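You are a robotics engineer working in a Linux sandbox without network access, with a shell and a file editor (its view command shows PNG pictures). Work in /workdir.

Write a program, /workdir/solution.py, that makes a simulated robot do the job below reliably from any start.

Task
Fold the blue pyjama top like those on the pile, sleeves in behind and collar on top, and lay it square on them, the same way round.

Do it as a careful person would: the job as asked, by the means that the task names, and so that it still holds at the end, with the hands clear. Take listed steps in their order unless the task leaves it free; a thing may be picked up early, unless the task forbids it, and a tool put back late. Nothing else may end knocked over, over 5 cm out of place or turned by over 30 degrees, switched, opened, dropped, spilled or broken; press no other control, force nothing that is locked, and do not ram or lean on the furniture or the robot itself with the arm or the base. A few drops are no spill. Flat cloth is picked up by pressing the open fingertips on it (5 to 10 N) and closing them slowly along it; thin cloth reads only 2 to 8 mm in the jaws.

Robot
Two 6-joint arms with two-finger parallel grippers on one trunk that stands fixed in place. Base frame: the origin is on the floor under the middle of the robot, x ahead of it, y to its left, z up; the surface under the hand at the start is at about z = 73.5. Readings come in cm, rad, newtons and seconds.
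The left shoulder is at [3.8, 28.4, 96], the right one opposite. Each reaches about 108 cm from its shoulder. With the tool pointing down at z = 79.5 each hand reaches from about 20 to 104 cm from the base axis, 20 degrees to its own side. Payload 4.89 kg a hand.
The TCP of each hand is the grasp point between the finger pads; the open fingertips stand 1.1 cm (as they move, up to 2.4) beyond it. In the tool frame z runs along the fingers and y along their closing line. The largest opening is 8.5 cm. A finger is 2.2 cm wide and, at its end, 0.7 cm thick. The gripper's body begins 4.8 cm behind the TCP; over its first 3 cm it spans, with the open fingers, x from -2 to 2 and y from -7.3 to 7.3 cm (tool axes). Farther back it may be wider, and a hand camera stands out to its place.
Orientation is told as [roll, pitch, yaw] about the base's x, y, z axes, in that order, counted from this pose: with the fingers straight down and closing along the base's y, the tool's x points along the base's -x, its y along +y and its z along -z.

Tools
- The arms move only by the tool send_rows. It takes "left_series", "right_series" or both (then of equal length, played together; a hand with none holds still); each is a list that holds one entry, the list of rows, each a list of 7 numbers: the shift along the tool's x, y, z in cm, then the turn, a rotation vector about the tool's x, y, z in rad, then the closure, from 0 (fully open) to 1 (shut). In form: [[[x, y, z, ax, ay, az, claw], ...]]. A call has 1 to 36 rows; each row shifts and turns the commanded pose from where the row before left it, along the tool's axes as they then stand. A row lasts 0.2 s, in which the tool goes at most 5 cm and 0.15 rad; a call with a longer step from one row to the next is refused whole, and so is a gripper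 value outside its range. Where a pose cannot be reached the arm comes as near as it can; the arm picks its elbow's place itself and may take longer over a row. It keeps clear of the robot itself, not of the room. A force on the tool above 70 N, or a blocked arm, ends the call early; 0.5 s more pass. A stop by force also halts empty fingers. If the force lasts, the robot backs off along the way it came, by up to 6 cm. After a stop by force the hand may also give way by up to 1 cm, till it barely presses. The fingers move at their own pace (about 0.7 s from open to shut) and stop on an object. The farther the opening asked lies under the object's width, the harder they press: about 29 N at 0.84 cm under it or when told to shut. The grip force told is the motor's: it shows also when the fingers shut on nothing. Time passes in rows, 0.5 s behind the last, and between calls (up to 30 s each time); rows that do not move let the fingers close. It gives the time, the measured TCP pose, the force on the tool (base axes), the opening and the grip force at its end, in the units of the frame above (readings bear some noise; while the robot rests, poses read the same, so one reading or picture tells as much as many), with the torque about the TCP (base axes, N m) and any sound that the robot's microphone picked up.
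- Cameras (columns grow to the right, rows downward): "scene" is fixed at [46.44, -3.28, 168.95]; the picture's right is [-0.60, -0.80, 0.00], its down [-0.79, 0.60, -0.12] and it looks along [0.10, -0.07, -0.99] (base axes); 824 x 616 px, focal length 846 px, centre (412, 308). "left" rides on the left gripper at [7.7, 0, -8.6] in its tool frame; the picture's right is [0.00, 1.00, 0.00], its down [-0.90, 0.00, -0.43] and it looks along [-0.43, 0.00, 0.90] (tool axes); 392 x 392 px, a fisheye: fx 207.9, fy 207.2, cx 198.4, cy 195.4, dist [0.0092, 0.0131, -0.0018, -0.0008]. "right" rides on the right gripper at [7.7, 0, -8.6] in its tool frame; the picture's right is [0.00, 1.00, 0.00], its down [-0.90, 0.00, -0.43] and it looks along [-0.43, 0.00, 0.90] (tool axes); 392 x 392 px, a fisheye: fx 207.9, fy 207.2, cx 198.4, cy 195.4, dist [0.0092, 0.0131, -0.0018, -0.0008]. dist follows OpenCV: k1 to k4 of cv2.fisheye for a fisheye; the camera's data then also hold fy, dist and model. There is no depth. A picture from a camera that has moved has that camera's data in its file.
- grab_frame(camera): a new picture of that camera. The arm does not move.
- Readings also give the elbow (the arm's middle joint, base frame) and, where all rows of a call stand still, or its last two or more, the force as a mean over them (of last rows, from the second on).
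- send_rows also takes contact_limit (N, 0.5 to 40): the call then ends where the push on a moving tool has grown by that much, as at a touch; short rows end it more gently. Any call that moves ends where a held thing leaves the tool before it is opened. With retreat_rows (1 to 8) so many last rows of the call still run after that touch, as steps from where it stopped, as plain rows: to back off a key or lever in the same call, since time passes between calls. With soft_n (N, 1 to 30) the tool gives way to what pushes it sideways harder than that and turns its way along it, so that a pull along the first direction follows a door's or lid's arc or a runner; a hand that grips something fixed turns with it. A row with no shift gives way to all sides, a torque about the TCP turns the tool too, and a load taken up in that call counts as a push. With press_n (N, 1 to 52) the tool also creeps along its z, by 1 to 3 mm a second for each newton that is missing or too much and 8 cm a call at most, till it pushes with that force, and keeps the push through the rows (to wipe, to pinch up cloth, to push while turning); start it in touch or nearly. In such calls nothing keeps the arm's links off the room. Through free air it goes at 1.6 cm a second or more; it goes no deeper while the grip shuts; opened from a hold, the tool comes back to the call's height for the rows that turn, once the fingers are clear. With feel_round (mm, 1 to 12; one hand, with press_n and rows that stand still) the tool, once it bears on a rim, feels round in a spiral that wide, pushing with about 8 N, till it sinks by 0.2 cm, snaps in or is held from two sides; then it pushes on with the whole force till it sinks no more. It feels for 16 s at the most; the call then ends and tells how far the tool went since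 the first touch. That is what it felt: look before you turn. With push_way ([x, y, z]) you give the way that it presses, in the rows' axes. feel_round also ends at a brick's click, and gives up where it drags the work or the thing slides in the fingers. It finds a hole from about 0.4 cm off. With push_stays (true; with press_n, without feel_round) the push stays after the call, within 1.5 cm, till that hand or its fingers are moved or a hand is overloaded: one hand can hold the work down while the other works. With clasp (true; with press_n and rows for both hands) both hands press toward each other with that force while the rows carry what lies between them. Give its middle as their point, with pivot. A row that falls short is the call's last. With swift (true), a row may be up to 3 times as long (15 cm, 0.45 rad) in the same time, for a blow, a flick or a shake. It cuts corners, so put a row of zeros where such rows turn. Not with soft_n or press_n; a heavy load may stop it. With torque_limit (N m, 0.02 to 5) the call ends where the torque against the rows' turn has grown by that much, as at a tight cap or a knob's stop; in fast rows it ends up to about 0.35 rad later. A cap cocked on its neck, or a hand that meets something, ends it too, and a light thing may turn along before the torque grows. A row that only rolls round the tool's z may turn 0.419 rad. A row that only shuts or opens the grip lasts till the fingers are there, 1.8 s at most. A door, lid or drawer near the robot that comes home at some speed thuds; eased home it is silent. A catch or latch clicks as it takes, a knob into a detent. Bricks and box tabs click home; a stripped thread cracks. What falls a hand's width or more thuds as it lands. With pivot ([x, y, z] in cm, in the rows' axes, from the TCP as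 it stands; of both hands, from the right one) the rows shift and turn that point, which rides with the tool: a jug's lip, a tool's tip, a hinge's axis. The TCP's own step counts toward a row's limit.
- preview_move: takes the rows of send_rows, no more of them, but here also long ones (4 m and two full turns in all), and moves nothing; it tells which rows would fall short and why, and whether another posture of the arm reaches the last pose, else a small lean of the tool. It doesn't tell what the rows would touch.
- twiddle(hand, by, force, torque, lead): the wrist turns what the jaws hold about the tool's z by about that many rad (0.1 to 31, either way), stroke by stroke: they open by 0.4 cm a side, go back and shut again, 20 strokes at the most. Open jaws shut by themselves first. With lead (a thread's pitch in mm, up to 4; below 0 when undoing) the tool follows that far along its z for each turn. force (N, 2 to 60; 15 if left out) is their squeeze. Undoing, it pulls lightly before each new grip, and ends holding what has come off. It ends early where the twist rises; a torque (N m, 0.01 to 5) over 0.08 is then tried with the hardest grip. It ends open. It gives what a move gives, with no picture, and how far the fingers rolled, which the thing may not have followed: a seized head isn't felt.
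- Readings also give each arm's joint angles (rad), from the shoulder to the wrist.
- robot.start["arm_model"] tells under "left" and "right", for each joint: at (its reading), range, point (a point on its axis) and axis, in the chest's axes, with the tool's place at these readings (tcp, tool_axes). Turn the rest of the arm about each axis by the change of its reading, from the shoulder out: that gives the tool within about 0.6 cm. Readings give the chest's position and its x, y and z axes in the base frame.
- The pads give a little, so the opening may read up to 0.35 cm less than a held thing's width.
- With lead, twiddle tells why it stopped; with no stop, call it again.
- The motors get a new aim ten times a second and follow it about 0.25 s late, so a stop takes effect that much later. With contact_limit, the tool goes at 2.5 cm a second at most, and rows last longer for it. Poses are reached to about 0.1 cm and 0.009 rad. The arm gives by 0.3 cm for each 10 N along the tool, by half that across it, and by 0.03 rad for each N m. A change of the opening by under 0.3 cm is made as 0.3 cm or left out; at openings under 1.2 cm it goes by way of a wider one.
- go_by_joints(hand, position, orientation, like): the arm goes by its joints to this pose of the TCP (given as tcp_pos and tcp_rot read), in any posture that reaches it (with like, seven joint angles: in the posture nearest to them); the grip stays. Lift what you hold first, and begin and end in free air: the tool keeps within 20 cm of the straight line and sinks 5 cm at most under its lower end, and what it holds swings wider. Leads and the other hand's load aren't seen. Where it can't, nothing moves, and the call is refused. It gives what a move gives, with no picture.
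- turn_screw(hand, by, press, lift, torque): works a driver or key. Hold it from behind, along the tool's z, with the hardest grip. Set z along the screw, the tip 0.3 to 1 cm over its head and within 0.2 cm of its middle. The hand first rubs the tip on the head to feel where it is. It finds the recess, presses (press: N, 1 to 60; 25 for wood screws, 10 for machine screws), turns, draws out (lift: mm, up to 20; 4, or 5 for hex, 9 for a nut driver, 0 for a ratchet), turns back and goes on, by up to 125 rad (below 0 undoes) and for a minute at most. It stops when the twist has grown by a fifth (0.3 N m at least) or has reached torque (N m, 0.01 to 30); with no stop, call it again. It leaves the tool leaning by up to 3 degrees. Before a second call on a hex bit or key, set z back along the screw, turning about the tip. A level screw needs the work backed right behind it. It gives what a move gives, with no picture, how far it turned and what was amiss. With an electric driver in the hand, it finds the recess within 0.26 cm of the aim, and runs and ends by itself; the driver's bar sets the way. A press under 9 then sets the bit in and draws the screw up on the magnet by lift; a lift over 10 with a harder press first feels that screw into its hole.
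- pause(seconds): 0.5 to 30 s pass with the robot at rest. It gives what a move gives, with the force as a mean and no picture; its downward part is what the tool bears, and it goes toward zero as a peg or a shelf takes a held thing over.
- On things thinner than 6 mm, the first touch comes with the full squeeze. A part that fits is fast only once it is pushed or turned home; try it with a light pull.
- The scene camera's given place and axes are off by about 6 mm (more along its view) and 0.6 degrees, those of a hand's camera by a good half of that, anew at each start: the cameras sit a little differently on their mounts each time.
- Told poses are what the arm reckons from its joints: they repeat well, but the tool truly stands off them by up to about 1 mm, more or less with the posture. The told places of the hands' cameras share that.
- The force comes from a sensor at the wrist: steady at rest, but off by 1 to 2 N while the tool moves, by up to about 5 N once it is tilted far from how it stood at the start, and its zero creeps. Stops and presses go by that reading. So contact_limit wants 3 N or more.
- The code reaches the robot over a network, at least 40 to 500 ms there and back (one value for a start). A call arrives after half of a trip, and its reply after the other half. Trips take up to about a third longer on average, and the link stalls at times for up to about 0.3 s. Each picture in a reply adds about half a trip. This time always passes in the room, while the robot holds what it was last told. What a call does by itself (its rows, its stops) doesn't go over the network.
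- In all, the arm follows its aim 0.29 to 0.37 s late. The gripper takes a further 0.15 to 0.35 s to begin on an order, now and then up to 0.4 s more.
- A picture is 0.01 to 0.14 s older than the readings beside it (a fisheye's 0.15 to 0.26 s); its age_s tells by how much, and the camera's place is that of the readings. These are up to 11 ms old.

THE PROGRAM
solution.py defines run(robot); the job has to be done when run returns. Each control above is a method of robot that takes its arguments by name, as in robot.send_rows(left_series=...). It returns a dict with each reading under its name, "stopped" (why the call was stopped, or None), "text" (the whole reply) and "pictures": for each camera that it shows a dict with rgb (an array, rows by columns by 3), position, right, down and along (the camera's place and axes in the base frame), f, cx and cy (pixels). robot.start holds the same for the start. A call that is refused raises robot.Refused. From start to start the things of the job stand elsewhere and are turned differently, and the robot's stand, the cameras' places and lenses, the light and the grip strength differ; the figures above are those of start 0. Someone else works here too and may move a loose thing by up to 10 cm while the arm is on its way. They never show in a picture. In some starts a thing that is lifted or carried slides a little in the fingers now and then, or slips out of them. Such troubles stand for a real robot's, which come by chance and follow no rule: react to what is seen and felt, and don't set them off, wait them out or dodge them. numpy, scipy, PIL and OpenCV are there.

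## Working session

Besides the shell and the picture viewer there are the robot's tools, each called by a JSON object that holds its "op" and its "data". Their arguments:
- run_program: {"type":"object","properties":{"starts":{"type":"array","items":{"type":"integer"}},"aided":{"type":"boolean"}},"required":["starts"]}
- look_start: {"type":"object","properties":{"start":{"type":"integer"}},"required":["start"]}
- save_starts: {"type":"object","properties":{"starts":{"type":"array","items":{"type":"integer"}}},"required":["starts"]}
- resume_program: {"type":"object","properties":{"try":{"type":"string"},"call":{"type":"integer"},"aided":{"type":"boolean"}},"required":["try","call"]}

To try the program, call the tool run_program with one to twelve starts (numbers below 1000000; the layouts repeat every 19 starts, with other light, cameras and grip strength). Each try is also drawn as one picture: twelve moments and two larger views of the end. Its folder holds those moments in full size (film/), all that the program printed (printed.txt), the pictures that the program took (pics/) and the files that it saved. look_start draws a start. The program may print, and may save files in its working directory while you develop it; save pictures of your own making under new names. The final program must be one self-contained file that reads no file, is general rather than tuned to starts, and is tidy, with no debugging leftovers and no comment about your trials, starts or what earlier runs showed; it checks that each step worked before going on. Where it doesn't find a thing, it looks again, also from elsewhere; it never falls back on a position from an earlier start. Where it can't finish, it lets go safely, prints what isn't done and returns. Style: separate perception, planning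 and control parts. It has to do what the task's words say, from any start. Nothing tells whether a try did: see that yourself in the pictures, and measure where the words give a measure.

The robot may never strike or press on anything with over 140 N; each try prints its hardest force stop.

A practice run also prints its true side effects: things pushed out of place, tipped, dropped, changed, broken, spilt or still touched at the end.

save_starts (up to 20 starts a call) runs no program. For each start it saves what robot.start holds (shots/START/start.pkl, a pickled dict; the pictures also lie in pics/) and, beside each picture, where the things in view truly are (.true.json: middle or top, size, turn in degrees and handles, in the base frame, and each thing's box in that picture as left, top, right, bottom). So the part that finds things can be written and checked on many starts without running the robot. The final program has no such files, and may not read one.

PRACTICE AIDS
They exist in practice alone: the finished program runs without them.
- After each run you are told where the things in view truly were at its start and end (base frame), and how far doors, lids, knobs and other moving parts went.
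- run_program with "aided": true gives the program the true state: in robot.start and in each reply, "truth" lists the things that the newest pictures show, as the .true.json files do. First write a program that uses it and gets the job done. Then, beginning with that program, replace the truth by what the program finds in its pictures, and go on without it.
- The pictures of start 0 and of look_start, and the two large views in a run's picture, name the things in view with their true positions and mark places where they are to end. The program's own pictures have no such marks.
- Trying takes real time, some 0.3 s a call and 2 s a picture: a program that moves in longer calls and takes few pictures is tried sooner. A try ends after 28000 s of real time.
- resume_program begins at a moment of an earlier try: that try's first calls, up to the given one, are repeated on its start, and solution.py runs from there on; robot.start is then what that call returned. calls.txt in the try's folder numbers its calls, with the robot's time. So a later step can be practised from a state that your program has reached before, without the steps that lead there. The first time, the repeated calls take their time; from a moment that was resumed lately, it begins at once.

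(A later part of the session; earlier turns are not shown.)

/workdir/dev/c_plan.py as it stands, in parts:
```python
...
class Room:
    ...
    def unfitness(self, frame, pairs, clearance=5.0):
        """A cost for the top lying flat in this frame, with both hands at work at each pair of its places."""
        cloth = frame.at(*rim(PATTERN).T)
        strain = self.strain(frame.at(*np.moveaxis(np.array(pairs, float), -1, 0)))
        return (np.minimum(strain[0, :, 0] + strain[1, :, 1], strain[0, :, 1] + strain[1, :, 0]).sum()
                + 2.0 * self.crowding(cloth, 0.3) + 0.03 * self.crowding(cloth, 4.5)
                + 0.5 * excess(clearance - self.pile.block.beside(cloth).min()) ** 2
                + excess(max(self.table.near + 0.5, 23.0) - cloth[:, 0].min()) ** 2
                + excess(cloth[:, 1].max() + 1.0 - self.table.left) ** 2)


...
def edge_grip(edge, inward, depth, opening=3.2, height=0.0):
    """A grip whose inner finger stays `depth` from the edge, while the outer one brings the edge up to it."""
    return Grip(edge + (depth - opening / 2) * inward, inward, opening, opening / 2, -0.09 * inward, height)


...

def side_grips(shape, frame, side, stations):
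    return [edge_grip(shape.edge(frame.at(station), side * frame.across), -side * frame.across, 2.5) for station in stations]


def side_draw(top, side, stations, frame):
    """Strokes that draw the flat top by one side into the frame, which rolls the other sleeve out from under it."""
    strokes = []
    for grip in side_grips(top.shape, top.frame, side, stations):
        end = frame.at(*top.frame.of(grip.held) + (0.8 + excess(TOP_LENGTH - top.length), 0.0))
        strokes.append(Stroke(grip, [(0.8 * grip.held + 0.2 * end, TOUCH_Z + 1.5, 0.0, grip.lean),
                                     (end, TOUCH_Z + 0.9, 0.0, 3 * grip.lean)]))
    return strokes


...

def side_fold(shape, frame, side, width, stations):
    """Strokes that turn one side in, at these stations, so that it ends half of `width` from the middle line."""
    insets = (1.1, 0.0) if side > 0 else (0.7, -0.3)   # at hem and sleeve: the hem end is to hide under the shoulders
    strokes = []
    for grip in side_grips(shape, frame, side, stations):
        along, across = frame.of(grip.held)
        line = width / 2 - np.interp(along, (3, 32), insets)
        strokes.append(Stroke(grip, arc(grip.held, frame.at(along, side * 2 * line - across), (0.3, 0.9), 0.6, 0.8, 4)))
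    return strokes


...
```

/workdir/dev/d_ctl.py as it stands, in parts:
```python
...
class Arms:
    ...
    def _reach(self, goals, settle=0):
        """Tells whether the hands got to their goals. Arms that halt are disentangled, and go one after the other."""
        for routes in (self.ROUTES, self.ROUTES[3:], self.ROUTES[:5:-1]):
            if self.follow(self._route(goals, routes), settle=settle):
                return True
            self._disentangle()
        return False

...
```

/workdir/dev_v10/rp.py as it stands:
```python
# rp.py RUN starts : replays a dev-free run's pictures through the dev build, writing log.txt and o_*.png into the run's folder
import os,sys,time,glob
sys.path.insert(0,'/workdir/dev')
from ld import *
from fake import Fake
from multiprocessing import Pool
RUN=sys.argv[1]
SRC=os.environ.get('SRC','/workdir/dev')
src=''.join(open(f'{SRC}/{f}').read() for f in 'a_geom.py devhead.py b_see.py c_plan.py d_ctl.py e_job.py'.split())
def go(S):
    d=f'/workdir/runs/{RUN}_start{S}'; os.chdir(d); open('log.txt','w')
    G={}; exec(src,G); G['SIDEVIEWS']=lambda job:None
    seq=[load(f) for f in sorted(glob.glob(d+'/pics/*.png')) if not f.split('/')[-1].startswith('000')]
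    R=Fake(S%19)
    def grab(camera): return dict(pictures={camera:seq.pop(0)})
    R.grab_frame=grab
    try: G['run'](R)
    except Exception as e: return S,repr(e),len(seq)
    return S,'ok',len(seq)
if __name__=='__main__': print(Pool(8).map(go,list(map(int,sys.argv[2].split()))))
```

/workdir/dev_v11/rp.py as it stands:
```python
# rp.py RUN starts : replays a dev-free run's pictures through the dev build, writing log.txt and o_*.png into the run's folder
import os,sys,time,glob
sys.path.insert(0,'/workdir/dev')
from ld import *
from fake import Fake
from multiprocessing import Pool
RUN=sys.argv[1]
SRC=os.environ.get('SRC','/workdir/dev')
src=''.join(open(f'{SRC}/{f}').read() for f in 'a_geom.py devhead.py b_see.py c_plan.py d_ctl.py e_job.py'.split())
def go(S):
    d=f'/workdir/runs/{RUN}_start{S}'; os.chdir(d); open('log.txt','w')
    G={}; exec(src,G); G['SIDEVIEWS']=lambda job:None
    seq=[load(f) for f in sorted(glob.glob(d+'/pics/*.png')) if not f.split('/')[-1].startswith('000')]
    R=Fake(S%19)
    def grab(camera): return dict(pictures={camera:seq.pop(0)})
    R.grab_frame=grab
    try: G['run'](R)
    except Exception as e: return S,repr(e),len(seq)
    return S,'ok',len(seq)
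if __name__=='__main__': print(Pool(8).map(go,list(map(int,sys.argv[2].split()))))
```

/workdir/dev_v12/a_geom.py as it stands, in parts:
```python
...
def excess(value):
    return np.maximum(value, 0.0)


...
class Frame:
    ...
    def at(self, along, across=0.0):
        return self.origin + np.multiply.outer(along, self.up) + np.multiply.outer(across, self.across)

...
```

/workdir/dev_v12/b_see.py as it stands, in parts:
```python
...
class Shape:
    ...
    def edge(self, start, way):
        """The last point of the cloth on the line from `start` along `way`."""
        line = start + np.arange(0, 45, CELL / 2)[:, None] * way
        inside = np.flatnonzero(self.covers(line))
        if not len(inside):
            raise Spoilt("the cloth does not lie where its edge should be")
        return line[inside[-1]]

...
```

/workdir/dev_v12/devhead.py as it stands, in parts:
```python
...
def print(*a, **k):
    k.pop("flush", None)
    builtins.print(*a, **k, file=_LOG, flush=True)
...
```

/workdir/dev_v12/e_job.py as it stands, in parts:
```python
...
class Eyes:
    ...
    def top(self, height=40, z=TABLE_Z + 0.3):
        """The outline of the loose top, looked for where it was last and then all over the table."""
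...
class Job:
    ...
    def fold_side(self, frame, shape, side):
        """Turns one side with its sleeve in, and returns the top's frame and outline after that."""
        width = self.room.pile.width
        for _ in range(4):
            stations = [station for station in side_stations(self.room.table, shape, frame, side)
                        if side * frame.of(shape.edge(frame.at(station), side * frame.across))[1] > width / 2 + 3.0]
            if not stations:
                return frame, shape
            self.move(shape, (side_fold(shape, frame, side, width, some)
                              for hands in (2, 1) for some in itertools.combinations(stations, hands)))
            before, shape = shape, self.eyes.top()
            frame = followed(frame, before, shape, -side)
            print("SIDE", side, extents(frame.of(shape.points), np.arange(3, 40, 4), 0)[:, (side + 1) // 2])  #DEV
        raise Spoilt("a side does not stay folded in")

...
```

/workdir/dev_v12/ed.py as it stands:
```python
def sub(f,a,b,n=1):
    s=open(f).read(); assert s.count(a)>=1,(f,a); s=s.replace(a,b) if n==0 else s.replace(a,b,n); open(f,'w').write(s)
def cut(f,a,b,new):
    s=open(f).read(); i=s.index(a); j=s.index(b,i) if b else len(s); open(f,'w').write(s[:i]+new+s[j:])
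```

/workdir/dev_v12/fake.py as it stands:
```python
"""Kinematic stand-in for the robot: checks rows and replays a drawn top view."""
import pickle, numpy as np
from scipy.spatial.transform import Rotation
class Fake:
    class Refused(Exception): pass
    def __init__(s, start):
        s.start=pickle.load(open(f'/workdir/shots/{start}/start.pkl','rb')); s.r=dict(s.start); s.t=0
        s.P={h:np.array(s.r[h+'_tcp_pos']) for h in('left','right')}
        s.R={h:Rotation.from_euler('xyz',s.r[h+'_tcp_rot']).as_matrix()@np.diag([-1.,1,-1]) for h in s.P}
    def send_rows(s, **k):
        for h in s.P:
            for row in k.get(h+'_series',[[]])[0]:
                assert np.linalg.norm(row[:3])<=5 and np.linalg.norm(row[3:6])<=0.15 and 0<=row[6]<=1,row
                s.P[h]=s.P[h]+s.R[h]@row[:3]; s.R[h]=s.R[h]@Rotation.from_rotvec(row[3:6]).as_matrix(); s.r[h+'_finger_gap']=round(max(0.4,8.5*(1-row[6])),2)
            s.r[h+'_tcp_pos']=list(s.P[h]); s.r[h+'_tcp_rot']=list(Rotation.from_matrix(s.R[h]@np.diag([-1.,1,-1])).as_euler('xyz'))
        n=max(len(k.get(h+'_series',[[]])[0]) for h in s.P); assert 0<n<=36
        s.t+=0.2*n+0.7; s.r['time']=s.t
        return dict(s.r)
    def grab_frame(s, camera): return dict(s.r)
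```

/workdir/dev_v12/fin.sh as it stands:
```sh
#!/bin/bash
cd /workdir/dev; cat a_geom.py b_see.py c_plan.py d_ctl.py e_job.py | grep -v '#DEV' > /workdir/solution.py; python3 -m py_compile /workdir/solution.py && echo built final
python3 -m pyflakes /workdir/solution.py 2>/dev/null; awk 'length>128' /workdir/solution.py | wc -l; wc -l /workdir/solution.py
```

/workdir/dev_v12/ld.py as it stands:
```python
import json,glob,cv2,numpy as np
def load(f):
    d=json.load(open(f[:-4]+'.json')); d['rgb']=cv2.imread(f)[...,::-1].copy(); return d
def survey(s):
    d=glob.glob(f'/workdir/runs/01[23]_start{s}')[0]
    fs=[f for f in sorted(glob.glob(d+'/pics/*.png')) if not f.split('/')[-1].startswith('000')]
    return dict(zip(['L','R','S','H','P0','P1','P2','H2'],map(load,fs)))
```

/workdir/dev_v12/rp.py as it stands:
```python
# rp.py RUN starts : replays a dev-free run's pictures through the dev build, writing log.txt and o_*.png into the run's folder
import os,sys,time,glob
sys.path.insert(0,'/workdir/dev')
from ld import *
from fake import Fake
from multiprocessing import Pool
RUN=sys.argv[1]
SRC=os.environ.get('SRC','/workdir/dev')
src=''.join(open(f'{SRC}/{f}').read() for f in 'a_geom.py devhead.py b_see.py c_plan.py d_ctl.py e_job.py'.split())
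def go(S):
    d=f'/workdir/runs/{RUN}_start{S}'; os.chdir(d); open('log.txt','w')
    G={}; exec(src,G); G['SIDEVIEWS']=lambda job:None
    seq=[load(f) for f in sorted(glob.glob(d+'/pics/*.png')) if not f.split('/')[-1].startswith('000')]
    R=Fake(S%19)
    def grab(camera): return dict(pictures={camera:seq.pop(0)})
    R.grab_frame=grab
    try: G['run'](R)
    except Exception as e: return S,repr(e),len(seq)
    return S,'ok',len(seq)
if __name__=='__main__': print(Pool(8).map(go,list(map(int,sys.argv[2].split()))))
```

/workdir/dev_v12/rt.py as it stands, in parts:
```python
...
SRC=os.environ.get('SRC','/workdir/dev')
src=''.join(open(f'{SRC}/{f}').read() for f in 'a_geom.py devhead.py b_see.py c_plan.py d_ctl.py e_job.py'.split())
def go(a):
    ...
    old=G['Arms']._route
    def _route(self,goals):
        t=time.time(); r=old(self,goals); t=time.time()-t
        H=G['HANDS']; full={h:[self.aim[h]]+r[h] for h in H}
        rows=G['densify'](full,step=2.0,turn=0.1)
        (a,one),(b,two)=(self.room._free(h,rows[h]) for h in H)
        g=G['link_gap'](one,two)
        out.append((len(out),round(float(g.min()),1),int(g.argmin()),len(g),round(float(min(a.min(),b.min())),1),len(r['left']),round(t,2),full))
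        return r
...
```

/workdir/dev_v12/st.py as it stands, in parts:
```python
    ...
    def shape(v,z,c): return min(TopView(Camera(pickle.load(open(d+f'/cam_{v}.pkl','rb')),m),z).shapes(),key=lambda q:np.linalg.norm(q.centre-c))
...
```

```bash
cd /workdir/dev; cat > e14.py <<'EOF'
from ed import *
cut('c_plan.py','def side_grips(','def side_draw(','''def side_grips(table, shape, frame, side, stations):
    """Grips at one side's edge, or farther in where the outer finger would come down beside the table."""
    outward = side * frame.across
    edges = [shape.edge(frame.at(station), outward) for station in stations]
    return [edge_grip(edge - excess(edge[1] + 2.4 - table.left) * outward, -outward, 2.5) for edge in edges]


''')
sub('c_plan.py','def side_draw(top, side, stations, frame):','def side_draw(table, top, side, stations, frame):')
sub('c_plan.py','side_grips(top.shape, top.frame, side, stations)','side_grips(table, top.shape, top.frame, side, stations)')
sub('c_plan.py','def side_fold(shape, frame, side, width, stations):','def side_fold(table, shape, frame, side, width, stations):')
sub('c_plan.py','for grip in side_grips(shape, frame, side, stations):','for grip in side_grips(table, shape, frame, side, stations):')
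sub('c_plan.py','excess(cloth[:, 1].max() + 1.0 - self.table.left)','excess(cloth[:, 1].max() + 2.5 - self.table.left)')
sub('e_job.py','side_draw(top, side, stations, frame)','side_draw(self.room.table, top, side, stations, frame)')
sub('e_job.py','side_fold(shape, frame, side, width, some)','side_fold(self.room.table, shape, frame, side, width, some)')
EOF
PYTHONPATH=. python3 e14.py; sed -i 's/def _route(self,goals):/def _route(self,goals,*a):/; s/r=old(self,goals)/r=old(self,goals,*a)/' rt.py; time timeout 560 python3 rt.py "032 030" | cut -c1-330
```

```text
032 175 FileNotFoundError(2, 'No such file or directory') 0 27 tmax 0.11 [(10, 32.2, 32, 34, -1.4, 3)]
032 185 FileNotFoundError(2, 'No such file or directory') 0 27 tmax 0.05 []
032 199 FileNotFoundError(2, 'No such file or directory') 2 33 tmax 0.07 []
032 201 FileNotFoundError(2, 'No such file or directory') 0 25 tmax 0.05 []
032 205 FileNotFoundError(2, 'No such file or directory') 0 29 tmax 0.06 []
032 208 FileNotFoundError(2, 'No such file or directory') 0 30 tmax 0.08 []
032 210 FileNotFoundError(2, 'No such file or directory') 0 25 tmax 0.09 []
032 212 FileNotFoundError(2, 'No such file or directory') 0 27 tmax 0.08 []
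032 215 FileNotFoundError(2, 'No such file or directory') 0 29 tmax 0.07 []
032 216 IndexError('pop from empty list') 0 24 tmax 0.11 []
032 224 FileNotFoundError(2, 'No such file or directory') 0 27 tmax 0.09 []
032 227 FileNotFoundError(2, 'No such file or directory') 0 31 tmax 0.06 []
030 198 FileNotFoundError(2, 'No such file or directory') 0 27 tmax 0.05 []
030 199 IndexError('pop from empty list') 0 26 tmax 0.05 []
030 200 FileNotFoundError(2, 'No such file or directory') 2 30 tmax 0.06 []
030 201 IndexError('pop from empty list') 0 26 tmax 0.05 []
030 202 FileNotFoundError(2, 'No such file or directory') 0 27 tmax 0.04 []
030 203 FileNotFoundError(2, 'No such file or directory') 0 25 tmax 0.05 []
030 204 FileNotFoundError(2, 'No such file or directory') 0 25 tmax 0.06 []
030 205 IndexError('pop from empty list') 0 32 tmax 0.05 []
030 206 FileNotFoundError(2, 'No such file or directory') 0 25 tmax 0.07 []
030 207 FileNotFoundError(2, 'No such file or directory') 0 25 tmax 0.06 []
030 208 IndexError('pop from empty list') 0 33 tmax 0.05 []
030 209 FileNotFoundError(2, 'No such file or directory') 0 25 tmax 0.05 []
real	3m48.596s
user	7m14.015s
sys	0m9.036s
```

```bash
cd /workdir/dev; V=10 python3 rt.py 032 175 | cut -c1-200; grep -n "PLAN\|VIEW" /tmp/rt/032_175/log.txt | head -4; sed -n 17,22p /tmp/rt/032_175/log.txt | cut -c1-250; sed -n 15,22p ../runs/032_start175/log.txt | cut -c1-250
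```

```text
032 175 FileNotFoundError(2, 'No such file or directory') 0 27 tmax 0.07 [(10, 32.2, 32, 34, -1.4, 3)]
   
      10
      left
      [61.4  -4.3  80.2  -1.57 -0.    0.    1.8 ]
      [61.4  -4.3  88.5  -1.57 -0.    0.    1.8 ]
      [ 38.   40.  113.5   0.    0.    0.    8.5]
      [ 38.   40.  113.5   0.    0.    0.    8.5]
   
      10
      right
      [ 61.4  -51.7   80.2    1.57  -0.     0.     1.8 ]
      [ 61.4  -51.7   88.5    1.57  -0.     0.     1.8 ]
      [ 49.6 -28.  113.5   0.   -0.    0.    8.5]
      [ 49.6 -28.  113.5   0.   -0.    0.    8.5]
13:VIEW 1 area 271 [ 45.51 -20.73] []
14:PLAN twists 1 cost 0.72
35:VIEW 2 area 989 [ 48.22 -25.82] []
37:PLAN twists 1 cost 1.50
  mv t=39.0 w=7 n=3 {'press_n': 7.0} | l [ 51.04 -12.74  76.26  -1.92   0.1    0.28] g3.6 F[0.0, 0.0, 0.0] | r [ 38.27 -27.    76.21   0.61  -0.12  -0.09] g3.6 F[0.0, 0.0, 0.0] 
  mv t=40.3 w=7 n=3 {'press_n': 7.0} | l [ 51.04 -12.74  76.26  -1.92   0.1    0.28] g3.6 F[0.0, 0.0, 0.0] | r [ 38.27 -27.    76.21   0.61  -0.12  -0.09] g3.6 F[0.0, 0.0, 0.0] 
  mv t=41.6 w=7 n=3 {'press_n': 7.0} | l [ 51.04 -12.74  76.26  -1.92   0.1    0.28] g3.6 F[0.0, 0.0, 0.0] | r [ 38.27 -27.    76.21   0.61  -0.12  -0.09] g3.6 F[0.0, 0.0, 0.0] 
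  mv t=42.7 w=7 n=2 {'press_n': 7.0} | l [ 51.04 -12.74  76.26  -1.92   0.1    0.28] g0.4 F[0.0, 0.0, 0.0] | r [ 38.27 -27.    76.21   0.61  -0.12  -0.09] g0.4 F[0.0, 0.0, 0.0] 
  mv t=45.8 w=7 n=12  | l [ 24.8  -18.   111.9   -1.57  -0.     0.  ] g0.4 F[0.0, 0.0, 0.0] | r [ 24.8  -38.   111.9    1.57   0.5    0.  ] g0.4 F[0.0, 0.0, 0.0] 
  mv t=46.7 w=7 n=1  | l [ 24.8  -16.2  111.9   -1.57  -0.     0.  ] g0.4 F[0.0, 0.0, 0.0] | r [ 24.8  -39.8  111.9    1.57   0.5    0.  ] g0.4 F[0.0, 0.0, 0.0] 
  mv t=36.4 w=26 n=19  | l [ 51.04 -12.74  83.26  -1.92   0.1    0.28] g3.6 F[0.0, 0.0, 0.0] | r [ 38.27 -27.    83.21   0.61  -0.12  -0.09] g3.6 F[0.0, 0.0, 0.0] 
  mv t=37.7 w=27 n=3 {'contact_limit': 10.0} | l [ 51.04 -12.74  76.26  -1.92   0.1    0.28] g3.6 F[0.0, 0.0, 0.0] | r [ 38.27 -27.    76.21   0.61  -0.12  -0.09] g3.6 F[0.0, 0.0, 0.0] 
  mv t=39.0 w=27 n=3 {'press_n': 7.0} | l [ 51.04 -12.74  76.26  -1.92   0.1    0.28] g3.6 F[0.0, 0.0, 0.0] | r [ 38.27 -27.    76.21   0.61  -0.12  -0.09] g3.6 F[0.0, 0.0, 0.0] 
  mv t=40.3 w=27 n=3 {'press_n': 7.0} | l [ 51.04 -12.74  76.26  -1.92   0.1    0.28] g3.6 F[0.0, 0.0, 0.0] | r [ 38.27 -27.    76.21   0.61  -0.12  -0.09] g3.6 F[0.0, 0.0, 0.0] 
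  mv t=41.6 w=27 n=3 {'press_n': 7.0} | l [ 51.04 -12.74  76.26  -1.92   0.1    0.28] g3.6 F[0.0, 0.0, 0.0] | r [ 38.27 -27.    76.21   0.61  -0.12  -0.09] g3.6 F[0.0, 0.0, 0.0] 
  mv t=42.7 w=27 n=2 {'press_n': 7.0} | l [ 51.04 -12.74  76.26  -1.92   0.1    0.28] g0.4 F[0.0, 0.0, 0.0] | r [ 38.27 -27.    76.21   0.61  -0.12  -0.09] g0.4 F[0.0, 0.0, 0.0] 
  mv t=45.8 w=27 n=12  | l [ 24.8  -18.   111.9   -1.57  -0.     0.  ] g0.4 F[0.0, 0.0, 0.0] | r [ 24.8  -38.   111.9    1.57   0.5    0.  ] g0.4 F[0.0, 0.0, 0.0] 
  mv t=46.7 w=27 n=1  | l [ 24.8  -16.2  111.9   -1.57  -0.     0.  ] g0.4 F[0.0, 0.0, 0.0] | r [ 24.8  -39.8  111.9    1.57   0.5    0.  ] g0.4 F[0.0, 0.0, 0.0] 
```

```bash
cd /workdir/dev; python3 - <<'EOF'
from ed import *
sub('d_ctl.py','self.ROUTES[:5:-1]','self.ROUTES[7:]')
EOF
./fin.sh; cp ../solution.py ../sol_035.py; grep -n "DEV\|truth\|pickle\|open(" ../solution.py; diff ../sol_032.py ../solution.py; cat smoke.py | head -20
cat > j3.py <<'EOF'
import os,sys,glob; sys.path.insert(0,'/workdir/dev')
from ld import *
from fake import Fake
G={}; exec(open('/workdir/solution.py').read(),G)
d='/workdir/runs/032_start227'
seq=[load(f) for f in sorted(glob.glob(d+'/pics/*.png')) if not f.split('/')[-1].startswith('000')]
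R=Fake(227%19); R.grab_frame=lambda camera: dict(pictures={camera:seq.pop(0)})
old=R.send_rows; n=[0]
def sr(**k):
    n[0]+=1
    return dict(R.r) if n[0] in (3,) else old(**k)
R.send_rows=sr
G['run'](R); print('left',len(seq),n)
EOF
python3 j3.py
```

```text
built final
0
1702 /workdir/solution.py
716a717,724
>     def _leanings(self, hand, wish):
>         """The pose with other leans of the wrist, the cheapest first, with their costs and the arm's links."""
>         poses = np.array([wish] + [changed(wish, lean=lean) for lean in self.LEANS])
>         room, links = self._free(hand, poses)
>         cost = ((poses - wish) ** 2).sum(1) + shortage(room)
>         best = np.argsort(cost, kind="stable")[:16]
>         return poses[best], cost[best], [part[best] for part in links]
> 
719,720c727,732
<         poses = np.array([wish] + [changed(wish, lean=lean) for lean in self.LEANS])
<         return poses[np.argmin(((poses - wish) ** 2).sum(1) + shortage(self._free(hand, poses)[0]))]
---
>         return self._leanings(hand, wish)[0][0]
> 
>     def eased_both(self, wishes):
>         """The same for both hands, whose arms must also keep clear of each other."""
>         paths = self._cheapest({hand: [self._leanings(hand, wishes[hand])] for hand in HANDS})[1]
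>         return {hand: path[0] for hand, path in paths.items()}
818c830
<                 + excess(cloth[:, 1].max() + 1.0 - self.table.left) ** 2)
---
>                 + excess(cloth[:, 1].max() + 2.5 - self.table.left) ** 2)
932,933c944,948
< def side_grips(shape, frame, side, stations):
<     return [edge_grip(shape.edge(frame.at(station), side * frame.across), -side * frame.across, 2.5) for station in stations]
---
> def side_grips(table, shape, frame, side, stations):
>     """Grips at one side's edge, or farther in where the outer finger would come down beside the table."""
>     outward = side * frame.across
>     edges = [shape.edge(frame.at(station), outward) for station in stations]
>     return [edge_grip(edge - excess(edge[1] + 2.4 - table.left) * outward, -outward, 2.5) for edge in edges]
936c951
< def side_draw(top, side, stations, frame):
---
> def side_draw(table, top, side, stations, frame):
939c954
<     for grip in side_grips(top.shape, top.frame, side, stations):
---
>     for grip in side_grips(table, top.shape, top.frame, side, stations):
962c977
< def side_fold(shape, frame, side, width, stations):
---
> def side_fold(table, shape, frame, side, width, stations):
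966c981
<     for grip in side_grips(shape, frame, side, stations):
---
>     for grip in side_grips(table, shape, frame, side, stations):
1103a1119,1120
>     # Stops on the way, for the left and the right hand: where it is now, at its goal or parked.
>     ROUTES = ("", "gn", "ng", "pn pg", "np gp", "pp", "pn pp pg", "np pp gp", "pn pp gp", "np pp pg")
1163,1165c1180,1182
<     def _route(self, goals):
<         """Paths to the goals over everything on the table; where need be, one hand waits or goes aside."""
<         lifted, above = ({h: self.room.eased(h, changed(p[h], z=max(p[h][2], TABLE_Z + 15))) for h in HANDS}
---
>     def _route(self, goals, routes):
>         """Paths to the goals over everything on the table, by the first of the routes that leaves the arms room."""
>         lifted, above = (self.room.eased_both({h: changed(p[h], z=max(p[h][2], TABLE_Z + 15)) for h in HANDS})
1169c1186
<         for route in ("", "gn", "ng", "pn pg", "np gp", "pp", "pn pp pg", "np pp gp", "pn pp gp", "np pp pg"):
---
>         for route in routes:
1178a1196,1216
>     def _disentangle(self):
>         """Moves each hand in turn a short way up and aside, to where the arms have most room."""
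>         for hand in HANDS:
>             self.aim[hand][6] = min(self.opening(hand), JAW)
>         for hand in HANDS:
>             for rank in range(3):
>                 now = self.aim[hand]
>                 steps = [changed(now, now[:2] + 6 * direction(way), now[2] + 2, lean=0.7 * now[4:6])
>                          for way in np.arange(8) * np.pi / 4]
>                 steps.sort(key=lambda p: -self.room.margin({**{h: [q, q] for h, q in self.aim.items()}, hand: [now, p]}))
>                 if self.follow({hand: [steps[rank]]}, contact_limit=10.0):
>                     break
> 
>     def _reach(self, goals, settle=0):
>         """Tells whether the hands got to their goals. Arms that halt are disentangled, and go one after the other."""
>         for routes in (self.ROUTES, self.ROUTES[3:], self.ROUTES[7:]):
>             if self.follow(self._route(goals, routes), settle=settle):
>                 return True
>             self._disentangle()
>         return False
> 
1181,1182c1219
<         goals = {**PARKED, **goals}
<         if not (self.follow(self._route(goals), settle=settle) or self.follow(self._route(goals), settle=settle)):
---
>         if not self._reach(self.room.eased_both({**PARKED, **goals}), settle):
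1186c1223
<         self.follow(self._route(PARKED))
---
>         self._reach(PARKED)
1500c1537
<             self.move(top.shape, (side_draw(top, side, stations, frame) for frame in frames))
---
>             self.move(top.shape, (side_draw(self.room.table, top, side, stations, frame) for frame in frames))
1559c1596
<             self.move(shape, (side_fold(shape, frame, side, width, some)
---
>             self.move(shape, (side_fold(self.room.table, shape, frame, side, width, some)
import os,sys,pickle,time,glob
sys.path.insert(0,'/workdir/dev')
from ld import *
from fake import Fake
RUN,S=sys.argv[1],int(sys.argv[2])
os.makedirs('/tmp/sm_start70',exist_ok=True); os.chdir('/tmp/sm_start70'); open('log.txt','w')
G={}; exec(open('/workdir/solution.py').read(),G)
seq=[load(f) for f in sorted(glob.glob(f'/workdir/runs/{RUN}_start{S}/pics/*.png')) if not f.split('/')[-1].startswith('000')]
if 'SPLIT' in G and RUN<'021': G['SPLIT']=lambda job,paths:paths
R=Fake(S%19); prev=[None]
def grab(camera):
    if seq: prev[0]=seq.pop(0)
    return dict(pictures={camera:prev[0]})
R.grab_frame=grab
if len(sys.argv)>3: exec(sys.argv[3],G)
t=time.time(); G['run'](R); print(time.time()-t,len(seq))
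left 0 [116]
```

{"op": "run_program", "data": {"starts": [236,237,238,239,240,241,242,243,244,245,246,247], "aided": false}}

```text
start 236: the program ran to its end; ended at 270 s after 120 calls; force stops 0; side effects: none; picture: runs/035_start236/film.png
truly, at the start (base frame, cm): blue pyjama top middle [57.6, -18.7, 77.0], its own corners (two of the hem, then the upper outer ends) [[58.4, -23.2, 73.8], [58.8, -19.1, 73.6], [64.6, -13.7, 73.6], [47.4, -21.1, 73.6]], the middle of its top edge [55.9, -13.4, 74.1], 20% lying open; folded pyjama top middle [54.2, -74.3, 76.6], turned -122.0 degrees; folded pyjama top middle [54.1, -73.5, 74.5], turned -125.0 degrees; laundry tub middle [88.7, -1.0, 75.7], turned -86.0 degrees; grey paperback book middle [88.0, 32.0, 105.5], turned -84.0 degrees; front half of the grey paperback book middle [88.0, 32.0, 106.4], turned to -0.0 degrees (shut 0.0, open 180.0); cover of the grey paperback book middle [88.0, 32.0, 106.9], turned to -0.0 degrees (shut 0.0, open 180.0)
truly, at the end (base frame, cm): blue pyjama top middle [52.8, -74.0, 78.9], its own corners (two of the hem, then the upper outer ends) [[60.6, -74.0, 78.5], [57.2, -79.0, 78.5], [53.2, -75.2, 78.7], [56.9, -78.8, 79.8]], the middle of its top edge [62.9, -81.3, 77.8], 31% lying open
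truly, parts that move: front half of the grey paperback book turns from 0 (shut) to 180 (open) degrees: -0 at the start, -0 to -0 on the way, -0 at the end; cover of the grey paperback book turns from 0 (shut) to 180 (open) degrees: -0 at the start, -0 to -0 on the way, -0 at the end

start 237: the program ran to its end; ended at 259 s after 110 calls; force stops 0; side effects: none; picture: runs/035_start237/film.png
truly, at the start (base frame, cm): blue pyjama top middle [48.9, -7.7, 77.0], its own corners (two of the hem, then the upper outer ends) [[50.5, -12.1, 73.8], [50.2, -7.9, 73.6], [54.9, -1.6, 73.6], [39.4, -11.9, 73.6]], the middle of its top edge [46.3, -2.8, 74.2], 20% lying open; folded pyjama top middle [56.1, -63.2, 76.6], turned -108.0 degrees; folded pyjama top middle [55.9, -62.7, 74.5], turned -111.0 degrees; cover of the grey paperback book middle [78.0, 42.0, 106.9], turned to -0.0 degrees (shut 0.0, open 180.0); front half of the grey paperback book middle [78.0, 42.0, 106.4], turned to -0.0 degrees (shut 0.0, open 180.0); grey paperback book middle [78.0, 42.0, 105.5], turned -84.0 degrees; laundry tub middle [78.7, 9.0, 75.7], turned -86.0 degrees
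truly, at the end (base frame, cm): blue pyjama top middle [54.6, -63.5, 78.9], its own corners (two of the hem, then the upper outer ends) [[62.2, -64.1, 78.7], [58.9, -66.9, 78.7], [56.8, -67.2, 78.7], [57.6, -68.5, 80.2]], the middle of its top edge [66.3, -66.5, 77.8], 30% lying open; cover of the grey paperback book middle [78.0, 42.0, 106.9], turned to -0.0 degrees (shut 0.0, open 180.0); front half of the grey paperback book middle [78.0, 42.0, 106.4], turned to -0.0 degrees (shut 0.0, open 180.0); grey paperback book middle [78.0, 42.0, 105.5], turned -84.0 degrees
truly, parts that move: cover of the grey paperback book turns from 0 (shut) to 180 (open) degrees: -0 at the start, -0 to -0 on the way, -0 at the end; front half of the grey paperback book turns from 0 (shut) to 180 (open) degrees: -0 at the start, -0 to -0 on the way, -0 at the end

start 238: the program ran to its end; ended at 264 s after 116 calls; force stops 0; side effects: none; picture: runs/035_start238/film.png
truly, at the start (base frame, cm): blue pyjama top middle [39.3, -14.1, 77.0], its own corners (two of the hem, then the upper outer ends) [[38.5, -18.7, 73.8], [40.4, -15.0, 73.6], [47.6, -11.9, 73.6], [28.9, -13.0, 73.6]], the middle of its top edge [39.5, -8.6, 74.2], 20% lying open; laundry tub middle [73.7, 14.0, 75.7], turned -86.0 degrees; folded pyjama top middle [41.4, -53.8, 76.6], turned -117.0 degrees; folded pyjama top middle [41.2, -53.0, 74.5], turned -119.0 degrees; grey paperback book middle [73.0, 47.0, 105.5], turned -84.0 degrees; front half of the grey paperback book middle [73.0, 47.0, 106.4], turned to -0.0 degrees (shut 0.0, open 180.0); cover of the grey paperback book middle [73.0, 47.0, 106.9], turned to -0.0 degrees (shut 0.0, open 180.0)
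truly, at the end (base frame, cm): blue pyjama top middle [40.6, -52.5, 78.9], its own corners (two of the hem, then the upper outer ends) [[49.1, -53.1, 78.6], [47.3, -57.5, 78.5], [42.1, -51.3, 78.1], [43.3, -55.3, 79.1]], the middle of its top edge [51.3, -56.6, 77.8], 29% lying open; cover of the grey paperback book middle [73.0, 47.0, 106.9], turned to -0.0 degrees (shut 0.0, open 180.0); front half of the grey paperback book middle [73.0, 47.0, 106.4], turned to -0.0 degrees (shut 0.0, open 180.0); grey paperback book middle [73.0, 47.0, 105.5], turned -84.0 degrees; folded pyjama top middle [41.2, -53.9, 76.6], turned -117.0 degrees; folded pyjama top middle [41.2, -53.0, 74.5], turned -119.0 degrees
truly, parts that move: front half of the grey paperback book turns from 0 (shut) to 180 (open) degrees: -0 at the start, -0 to -0 on the way, -0 at the end; cover of the grey paperback book turns from 0 (shut) to 180 (open) degrees: -0 at the start, -0 to -0 on the way, -0 at the end

start 239: the program ran to its end; ended at 274 s after 110 calls; force stops 0; side effects: none; picture: runs/035_start239/film.png
truly, at the start (base frame, cm): blue pyjama top middle [53.5, -12.6, 77.0], its own corners (two of the hem, then the upper outer ends) [[55.3, -16.9, 73.8], [54.8, -12.7, 73.6], [59.3, -6.2, 73.6], [44.1, -17.2, 73.6]], the middle of its top edge [50.8, -7.8, 74.1], 21% lying open; folded pyjama top middle [63.2, -69.3, 76.6], turned -89.0 degrees; folded pyjama top middle [63.1, -68.9, 74.5], turned -91.0 degrees; laundry tub middle [88.7, 9.0, 75.7], turned -86.0 degrees
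truly, at the end (base frame, cm): blue pyjama top middle [61.9, -68.8, 79.0], its own corners (two of the hem, then the upper outer ends) [[69.5, -64.5, 78.6], [68.7, -70.9, 78.4], [63.5, -70.0, 79.0], [66.9, -71.3, 79.7]], the middle of its top edge [73.6, -67.3, 77.8], 29% lying open

start 240: the program ran to its end; ended at 261 s after 112 calls; force stops 0; side effects: none; picture: runs/035_start240/film.png
truly, at the start (base frame, cm): blue pyjama top middle [62.2, -2.1, 77.0], its own corners (two of the hem, then the upper outer ends) [[64.1, -6.3, 73.8], [63.5, -2.2, 73.6], [67.6, 4.5, 73.6], [53.0, -7.2, 73.6]], the middle of its top edge [59.1, 2.5, 74.2], 20% lying open; folded pyjama top middle [56.6, -54.4, 76.6], turned -74.0 degrees; folded pyjama top middle [56.4, -53.6, 74.5], turned -77.0 degrees
truly, at the end (base frame, cm): blue pyjama top middle [55.5, -54.8, 78.9], its own corners (two of the hem, then the upper outer ends) [[62.1, -49.4, 79.2], [61.9, -56.1, 78.7], [57.9, -50.2, 79.4], [60.7, -55.9, 78.9]], the middle of its top edge [67.0, -50.8, 77.8], 30% lying open; folded pyjama top middle [56.6, -54.4, 76.6], turned -74.0 degrees
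truly, parts that move: cover of the grey paperback book turns from 0 (shut) to 180 (open) degrees: -0 at the start, -0 to -0 on the way, -0 at the end; front half of the grey paperback book turns from 0 (shut) to 180 (open) degrees: -0 at the start, -0 to -0 on the way, -0 at the end

start 241: the program ran to its end; ended at 272 s after 113 calls; force stops 0; side effects: none; picture: runs/035_start241/film.png
truly, at the start (base frame, cm): blue pyjama top middle [51.6, -5.0, 77.0], its own corners (two of the hem, then the upper outer ends) [[53.4, -9.2, 73.8], [52.8, -5.1, 73.6], [57.2, 1.5, 73.6], [42.2, -9.7, 73.6]], the middle of its top edge [48.7, -0.3, 74.2], 20% lying open; laundry tub middle [83.7, 14.0, 75.7], turned -86.0 degrees; grey paperback book middle [83.0, 47.0, 105.5], turned -84.0 degrees; front half of the grey paperback book middle [83.0, 47.0, 106.4], turned to -0.0 degrees (shut 0.0, open 180.0); cover of the grey paperback book middle [83.0, 47.0, 106.9], turned to -0.0 degrees (shut 0.0, open 180.0)
truly, at the end (base frame, cm): blue pyjama top middle [49.0, -65.1, 79.0], its own corners (two of the hem, then the upper outer ends) [[56.0, -61.3, 78.8], [54.9, -68.1, 78.5], [51.2, -65.0, 78.2], [53.5, -67.3, 79.3]], the middle of its top edge [61.2, -65.9, 77.8], 30% lying open
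truly, parts that move: front half of the grey paperback book turns from 0 (shut) to 180 (open) degrees: -0 at the start, -0 to -0 on the way, -0 at the end; cover of the grey paperback book turns from 0 (shut) to 180 (open) degrees: -0 at the start, -0 to -0 on the way, -0 at the end

start 242: the program ran to its end; ended at 654 s after 282 calls; force stops 0; side effects: none; picture: runs/035_start242/film.png
truly, at the start (base frame, cm): blue pyjama top middle [39.5, -2.9, 77.0], its own corners (two of the hem, then the upper outer ends) [[41.8, -6.9, 73.8], [40.8, -2.8, 73.6], [44.2, 4.3, 73.6], [30.9, -8.8, 73.6]], the middle of its top edge [36.0, 1.4, 74.2], 20% lying open; laundry tub middle [73.7, 14.0, 75.7], turned -86.0 degrees; grey paperback book middle [73.0, 47.0, 105.5], turned -84.0 degrees; front half of the grey paperback book middle [73.0, 47.0, 106.4], turned to -0.0 degrees (shut 0.0, open 180.0); cover of the grey paperback book middle [73.0, 47.0, 106.9], turned to -0.0 degrees (shut 0.0, open 180.0); folded pyjama top middle [41.6, -55.1, 76.6], turned -69.0 degrees; folded pyjama top middle [41.3, -54.7, 74.5], turned -72.0 degrees
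truly, at the end (base frame, cm): blue pyjama top middle [40.8, -55.7, 79.0], its own corners (two of the hem, then the upper outer ends) [[46.2, -49.5, 79.1], [48.3, -56.0, 79.0], [44.9, -60.7, 78.5], [44.9, -56.2, 80.2]], the middle of its top edge [52.9, -52.7, 77.7], 30% lying open; cover of the grey paperback book middle [73.0, 47.0, 106.9], turned to -0.0 degrees (shut 0.0, open 180.0); front half of the grey paperback book middle [73.0, 47.0, 106.4], turned to -0.0 degrees (shut 0.0, open 180.0); grey paperback book middle [73.0, 47.0, 105.5], turned -84.0 degrees; folded pyjama top middle [41.5, -55.2, 76.6], turned -70.0 degrees; folded pyjama top middle [41.3, -54.7, 74.5], turned -72.0 degrees
truly, parts that move: front half of the grey paperback book turns from 0 (shut) to 180 (open) degrees: -0 at the start, -0 to -0 on the way, -0 at the end; cover of the grey paperback book turns from 0 (shut) to 180 (open) degrees: -0 at the start, -0 to -0 on the way, -0 at the end
Starting over: the top does not lie smooth on the pile.

start 243: the program ran to its end; ended at 273 s after 117 calls; force stops 0; side effects: none; picture: runs/035_start243/film.png
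truly, at the start (base frame, cm): blue pyjama top middle [64.7, -24.5, 77.0], its own corners (two of the hem, then the upper outer ends) [[66.6, -28.7, 73.8], [66.0, -24.6, 73.6], [70.0, -17.9, 73.6], [55.5, -29.7, 73.6]], the middle of its top edge [61.6, -19.9, 74.1], 20% lying open; folded pyjama top middle [65.5, -72.1, 76.6], turned -105.0 degrees
truly, at the end (base frame, cm): blue pyjama top middle [64.4, -71.7, 79.0], its own corners (two of the hem, then the upper outer ends) [[72.2, -70.5, 78.4], [70.3, -76.6, 79.1], [69.1, -69.7, 79.3], [67.3, -74.0, 79.9]], the middle of its top edge [75.5, -74.5, 77.8], 29% lying open
truly, parts that move: front half of the grey paperback book turns from 0 (shut) to 180 (open) degrees: -0 at the start, -0 to -0 on the way, -0 at the end; cover of the grey paperback book turns from 0 (shut) to 180 (open) degrees: -0 at the start, -0 to -0 on the way, -0 at the end

start 244: the program ran to its end; ended at 286 s after 108 calls; force stops 0; side effects: none; picture: runs/035_start244/film.png
truly, at the start (base frame, cm): blue pyjama top middle [54.1, -12.5, 77.0], its own corners (two of the hem, then the upper outer ends) [[53.1, -17.0, 73.8], [55.1, -13.3, 73.6], [62.4, -10.5, 73.6], [43.8, -10.9, 73.6]], the middle of its top edge [54.5, -6.9, 74.1], 21% lying open; folded pyjama top middle [53.2, -64.1, 76.6], turned -104.0 degrees; folded pyjama top middle [53.0, -63.9, 74.5], turned -106.0 degrees; laundry tub middle [83.7, 4.0, 75.7], turned -86.0 degrees; grey paperback book middle [83.0, 37.0, 105.5], turned -84.0 degrees; front half of the grey paperback book middle [83.0, 37.0, 106.4], turned to -0.0 degrees (shut 0.0, open 180.0); cover of the grey paperback book middle [83.0, 37.0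, 106.9], turned to -0.0 degrees (shut 0.0, open 180.0)
truly, at the end (base frame, cm): blue pyjama top middle [51.9, -63.1, 79.0], its own corners (two of the hem, then the upper outer ends) [[60.2, -59.8, 78.5], [58.0, -67.0, 78.6], [56.0, -64.2, 78.1], [55.8, -66.7, 79.2]], the middle of its top edge [63.6, -65.0, 78.0], 30% lying open
truly, parts that move: front half of the grey paperback book turns from 0 (shut) to 180 (open) degrees: -0 at the start, -0 to -0 on the way, -0 at the end; cover of the grey paperback book turns from 0 (shut) to 180 (open) degrees: -0 at the start, -0 to -0 on the way, -0 at the end

start 245: the program ran to its end; ended at 289 s after 111 calls; force stops 0; side effects: none; picture: runs/035_start245/film.png
truly, at the start (base frame, cm): blue pyjama top middle [65.8, -14.6, 77.0], its own corners (two of the hem, then the upper outer ends) [[67.3, -19.0, 73.8], [67.1, -14.9, 73.6], [72.0, -8.7, 73.6], [56.1, -18.6, 73.6]], the middle of its top edge [63.4, -9.7, 74.1], 20% lying open; folded pyjama top middle [55.1, -51.1, 76.6], turned -92.0 degrees; folded pyjama top middle [54.9, -51.0, 74.5], turned -95.0 degrees
truly, at the end (base frame, cm): blue pyjama top middle [54.1, -50.6, 78.9], its own corners (two of the hem, then the upper outer ends) [[62.2, -46.1, 78.3], [60.8, -53.6, 78.5], [59.2, -46.5, 79.0], [57.3, -50.4, 78.8]], the middle of its top edge [65.7, -51.4, 77.8], 30% lying open; folded pyjama top middle [55.1, -51.1, 76.6], turned -92.0 degrees; folded pyjama top middle [54.9, -51.0, 74.5], turned -95.0 degrees

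start 246: the program ran to its end; ended at 301 s after 124 calls; force stops 0; side effects: none; picture: runs/035_start246/film.png
truly, at the start (base frame, cm): blue pyjama top middle [60.8, -42.9, 77.0], its own corners (two of the hem, then the upper outer ends) [[60.8, -47.6, 73.8], [62.0, -43.6, 73.6], [68.5, -39.2, 73.6], [50.4, -43.7, 73.6]], the middle of its top edge [60.0, -37.5, 74.1], 21% lying open
truly, at the end (base frame, cm): blue pyjama top middle [68.6, -93.6, 78.8], its own corners (two of the hem, then the upper outer ends) [[74.2, -89.9, 78.6], [74.5, -94.8, 78.5], [70.9, -90.6, 78.5], [75.3, -93.2, 78.6]], the middle of its top edge [80.8, -91.4, 78.0], 32% lying open
truly, parts that move: cover of the grey paperback book turns from 0 (shut) to 180 (open) degrees: -0 at the start, -0 to -0 on the way, -0 at the end; front half of the grey paperback book turns from 0 (shut) to 180 (open) degrees: -0 at the start, -0 to -0 on the way, -0 at the end

start 247: the program ran to its end; ended at 300 s after 120 calls; force stops 0; side effects: none; picture: runs/035_start247/film.png
truly, at the start (base frame, cm): blue pyjama top middle [66.6, -9.2, 77.0], its own corners (two of the hem, then the upper outer ends) [[67.8, -13.7, 73.8], [67.9, -9.5, 73.6], [73.1, -3.6, 73.6], [56.7, -12.7, 73.6]], the middle of its top edge [64.4, -4.1, 74.1], 21% lying open; folded pyjama top middle [72.1, -53.6, 76.6], turned -80.0 degrees; folded pyjama top middle [72.0, -52.6, 74.5], turned -82.0 degrees
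truly, at the end (base frame, cm): blue pyjama top middle [71.5, -53.3, 78.9], its own corners (two of the hem, then the upper outer ends) [[79.3, -49.2, 78.5], [78.2, -55.7, 79.0], [73.2, -52.7, 78.2], [76.3, -56.4, 79.8]], the middle of its top edge [83.4, -53.1, 77.8], 30% lying open
truly, parts that move: front half of the grey paperback book turns from 0 (shut) to 180 (open) degrees: -0 at the start, -0 to -0 on the way, -0 at the end; cover of the grey paperback book turns from 0 (shut) to 180 (open) degrees: -0 at the start, -0 to -0 on the way, -0 at the end
```

```bash
cd /workdir/dev; S="236 237 238 239 240 241 242 243 244 245 246 247"; sed -i 's/Pool(8)/Pool(2)/' rp.py; python3 rp.py 035 "$S"; python3 w2.py 035 "$S" last; cat w2.py
```

```text
[(236, 'ok', 0), (237, 'ok', 0), (238, 'ok', 0), (239, 'ok', 0), (240, 'ok', 0), (241, 'ok', 0), (242, 'ok', 0), (243, 'ok', 0), (244, 'ok', 0), (245, 'ok', 0), (246, 'ok', 0), (247, 'ok', 0)]
# w2.py RUN "starts" [last]: placements, turned into the pile's frame, with the true top item drawn
import sys,cv2,numpy as np,os,pickle,re
from sheet import sheet
os.makedirs('/tmp/sm_start70',exist_ok=True); os.chdir('/tmp/sm_start70')
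TR={0:(72.1,-53.5,-80),1:(45.9,-68.9,-99),2:(49.4,-60.1,-67),3:(50.8,-61,-88),4:(46.7,-79.8,-60),5:(53.1,-62,-87),6:(39.9,-67,-88),7:(53.9,-78.8,-84),8:(54.3,-74.3,-122),9:(56.1,-63.2,-108),10:(41.4,-53.8,-117),11:(63.2,-69.3,-89),12:(56.6,-54.4,-74),15:(65.5,-72.1,-105),16:(53.2,-64.1,-104),17:(55.1,-51.1,-92),13:(50.5,-65.3,-94),14:(41.6,-55.1,-69),18:(70.1,-93.9,-82)}
G={}; exec(open('/workdir/solution.py').read(),G); globals().update({k:G[k] for k in 'Frame Camera direction'.split()})
num=lambda l:[float(x) for x in re.findall(r'-?\d+\.?\d*(?:e-?\d+)?',l)]
run=sys.argv[1]; ims,labs=[],[]
for s in sys.argv[2].split():
    d=f'/workdir/runs/{run}_start{s}/'; v=0; got=[]
    for l in open(d+'log.txt'):
        if l.startswith('VIEW'): v=int(l.split()[1])
        if l.startswith('MOUNT'): m=np.array(num(l)[1:8])/[1,1,1,57,57,57,100]
        if l.startswith('PILE'): p=num(l)
        if l.startswith('STACK'): got.append(v)
    if not got: continue
    v=got[-1 if len(sys.argv)>3 else 0]
    F=Frame(p[6:8],direction(np.radians(p[9]+90))) if len(p)>9 and p[8]>76 else Frame(p[:2],direction(np.radians(p[2])))
    if int(s)%19 in TR: t=TR[int(s)%19]; F=Frame(t[:2],direction(np.radians(t[2]+90)))
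    cam=Camera(pickle.load(open(d+f'cam_{v}.pkl','rb')),m); k=15; n=16
    a,b=np.meshgrid(np.arange(n*k,-n*k,-1)/k,np.arange(n*k,-n*k,-1)/k,indexing='ij')
    uv=cam.project(np.dstack([F.at(a,b),np.full(a.shape,78.7)])).astype(np.float32)
    im=cv2.remap(cam.rgb,uv[...,0],uv[...,1],cv2.INTER_CUBIC)[...,::-1].astype(float)
    im=np.clip((im/np.median(im[200:280,100:380,0]))**1.1*175,0,255).astype(np.uint8).copy()
    for g,c in ((0,(0,255,0)),(2.5,(0,0,255))):
        for sa in (-1,1):
            for sb in (-1,1):
                q=np.array([n-sb*(9.45+g),n-sa*(11.45+g)])*k
                for e in ((sb*30,0),(0,sa*30)): cv2.line(im,tuple(q.astype(int)),tuple((q+e).astype(int)),c,1)
    ims.append(im); labs.append(f'{s}/{v}')
sheet(ims,'/workdir/v/a.jpg',4,470,labs)
```

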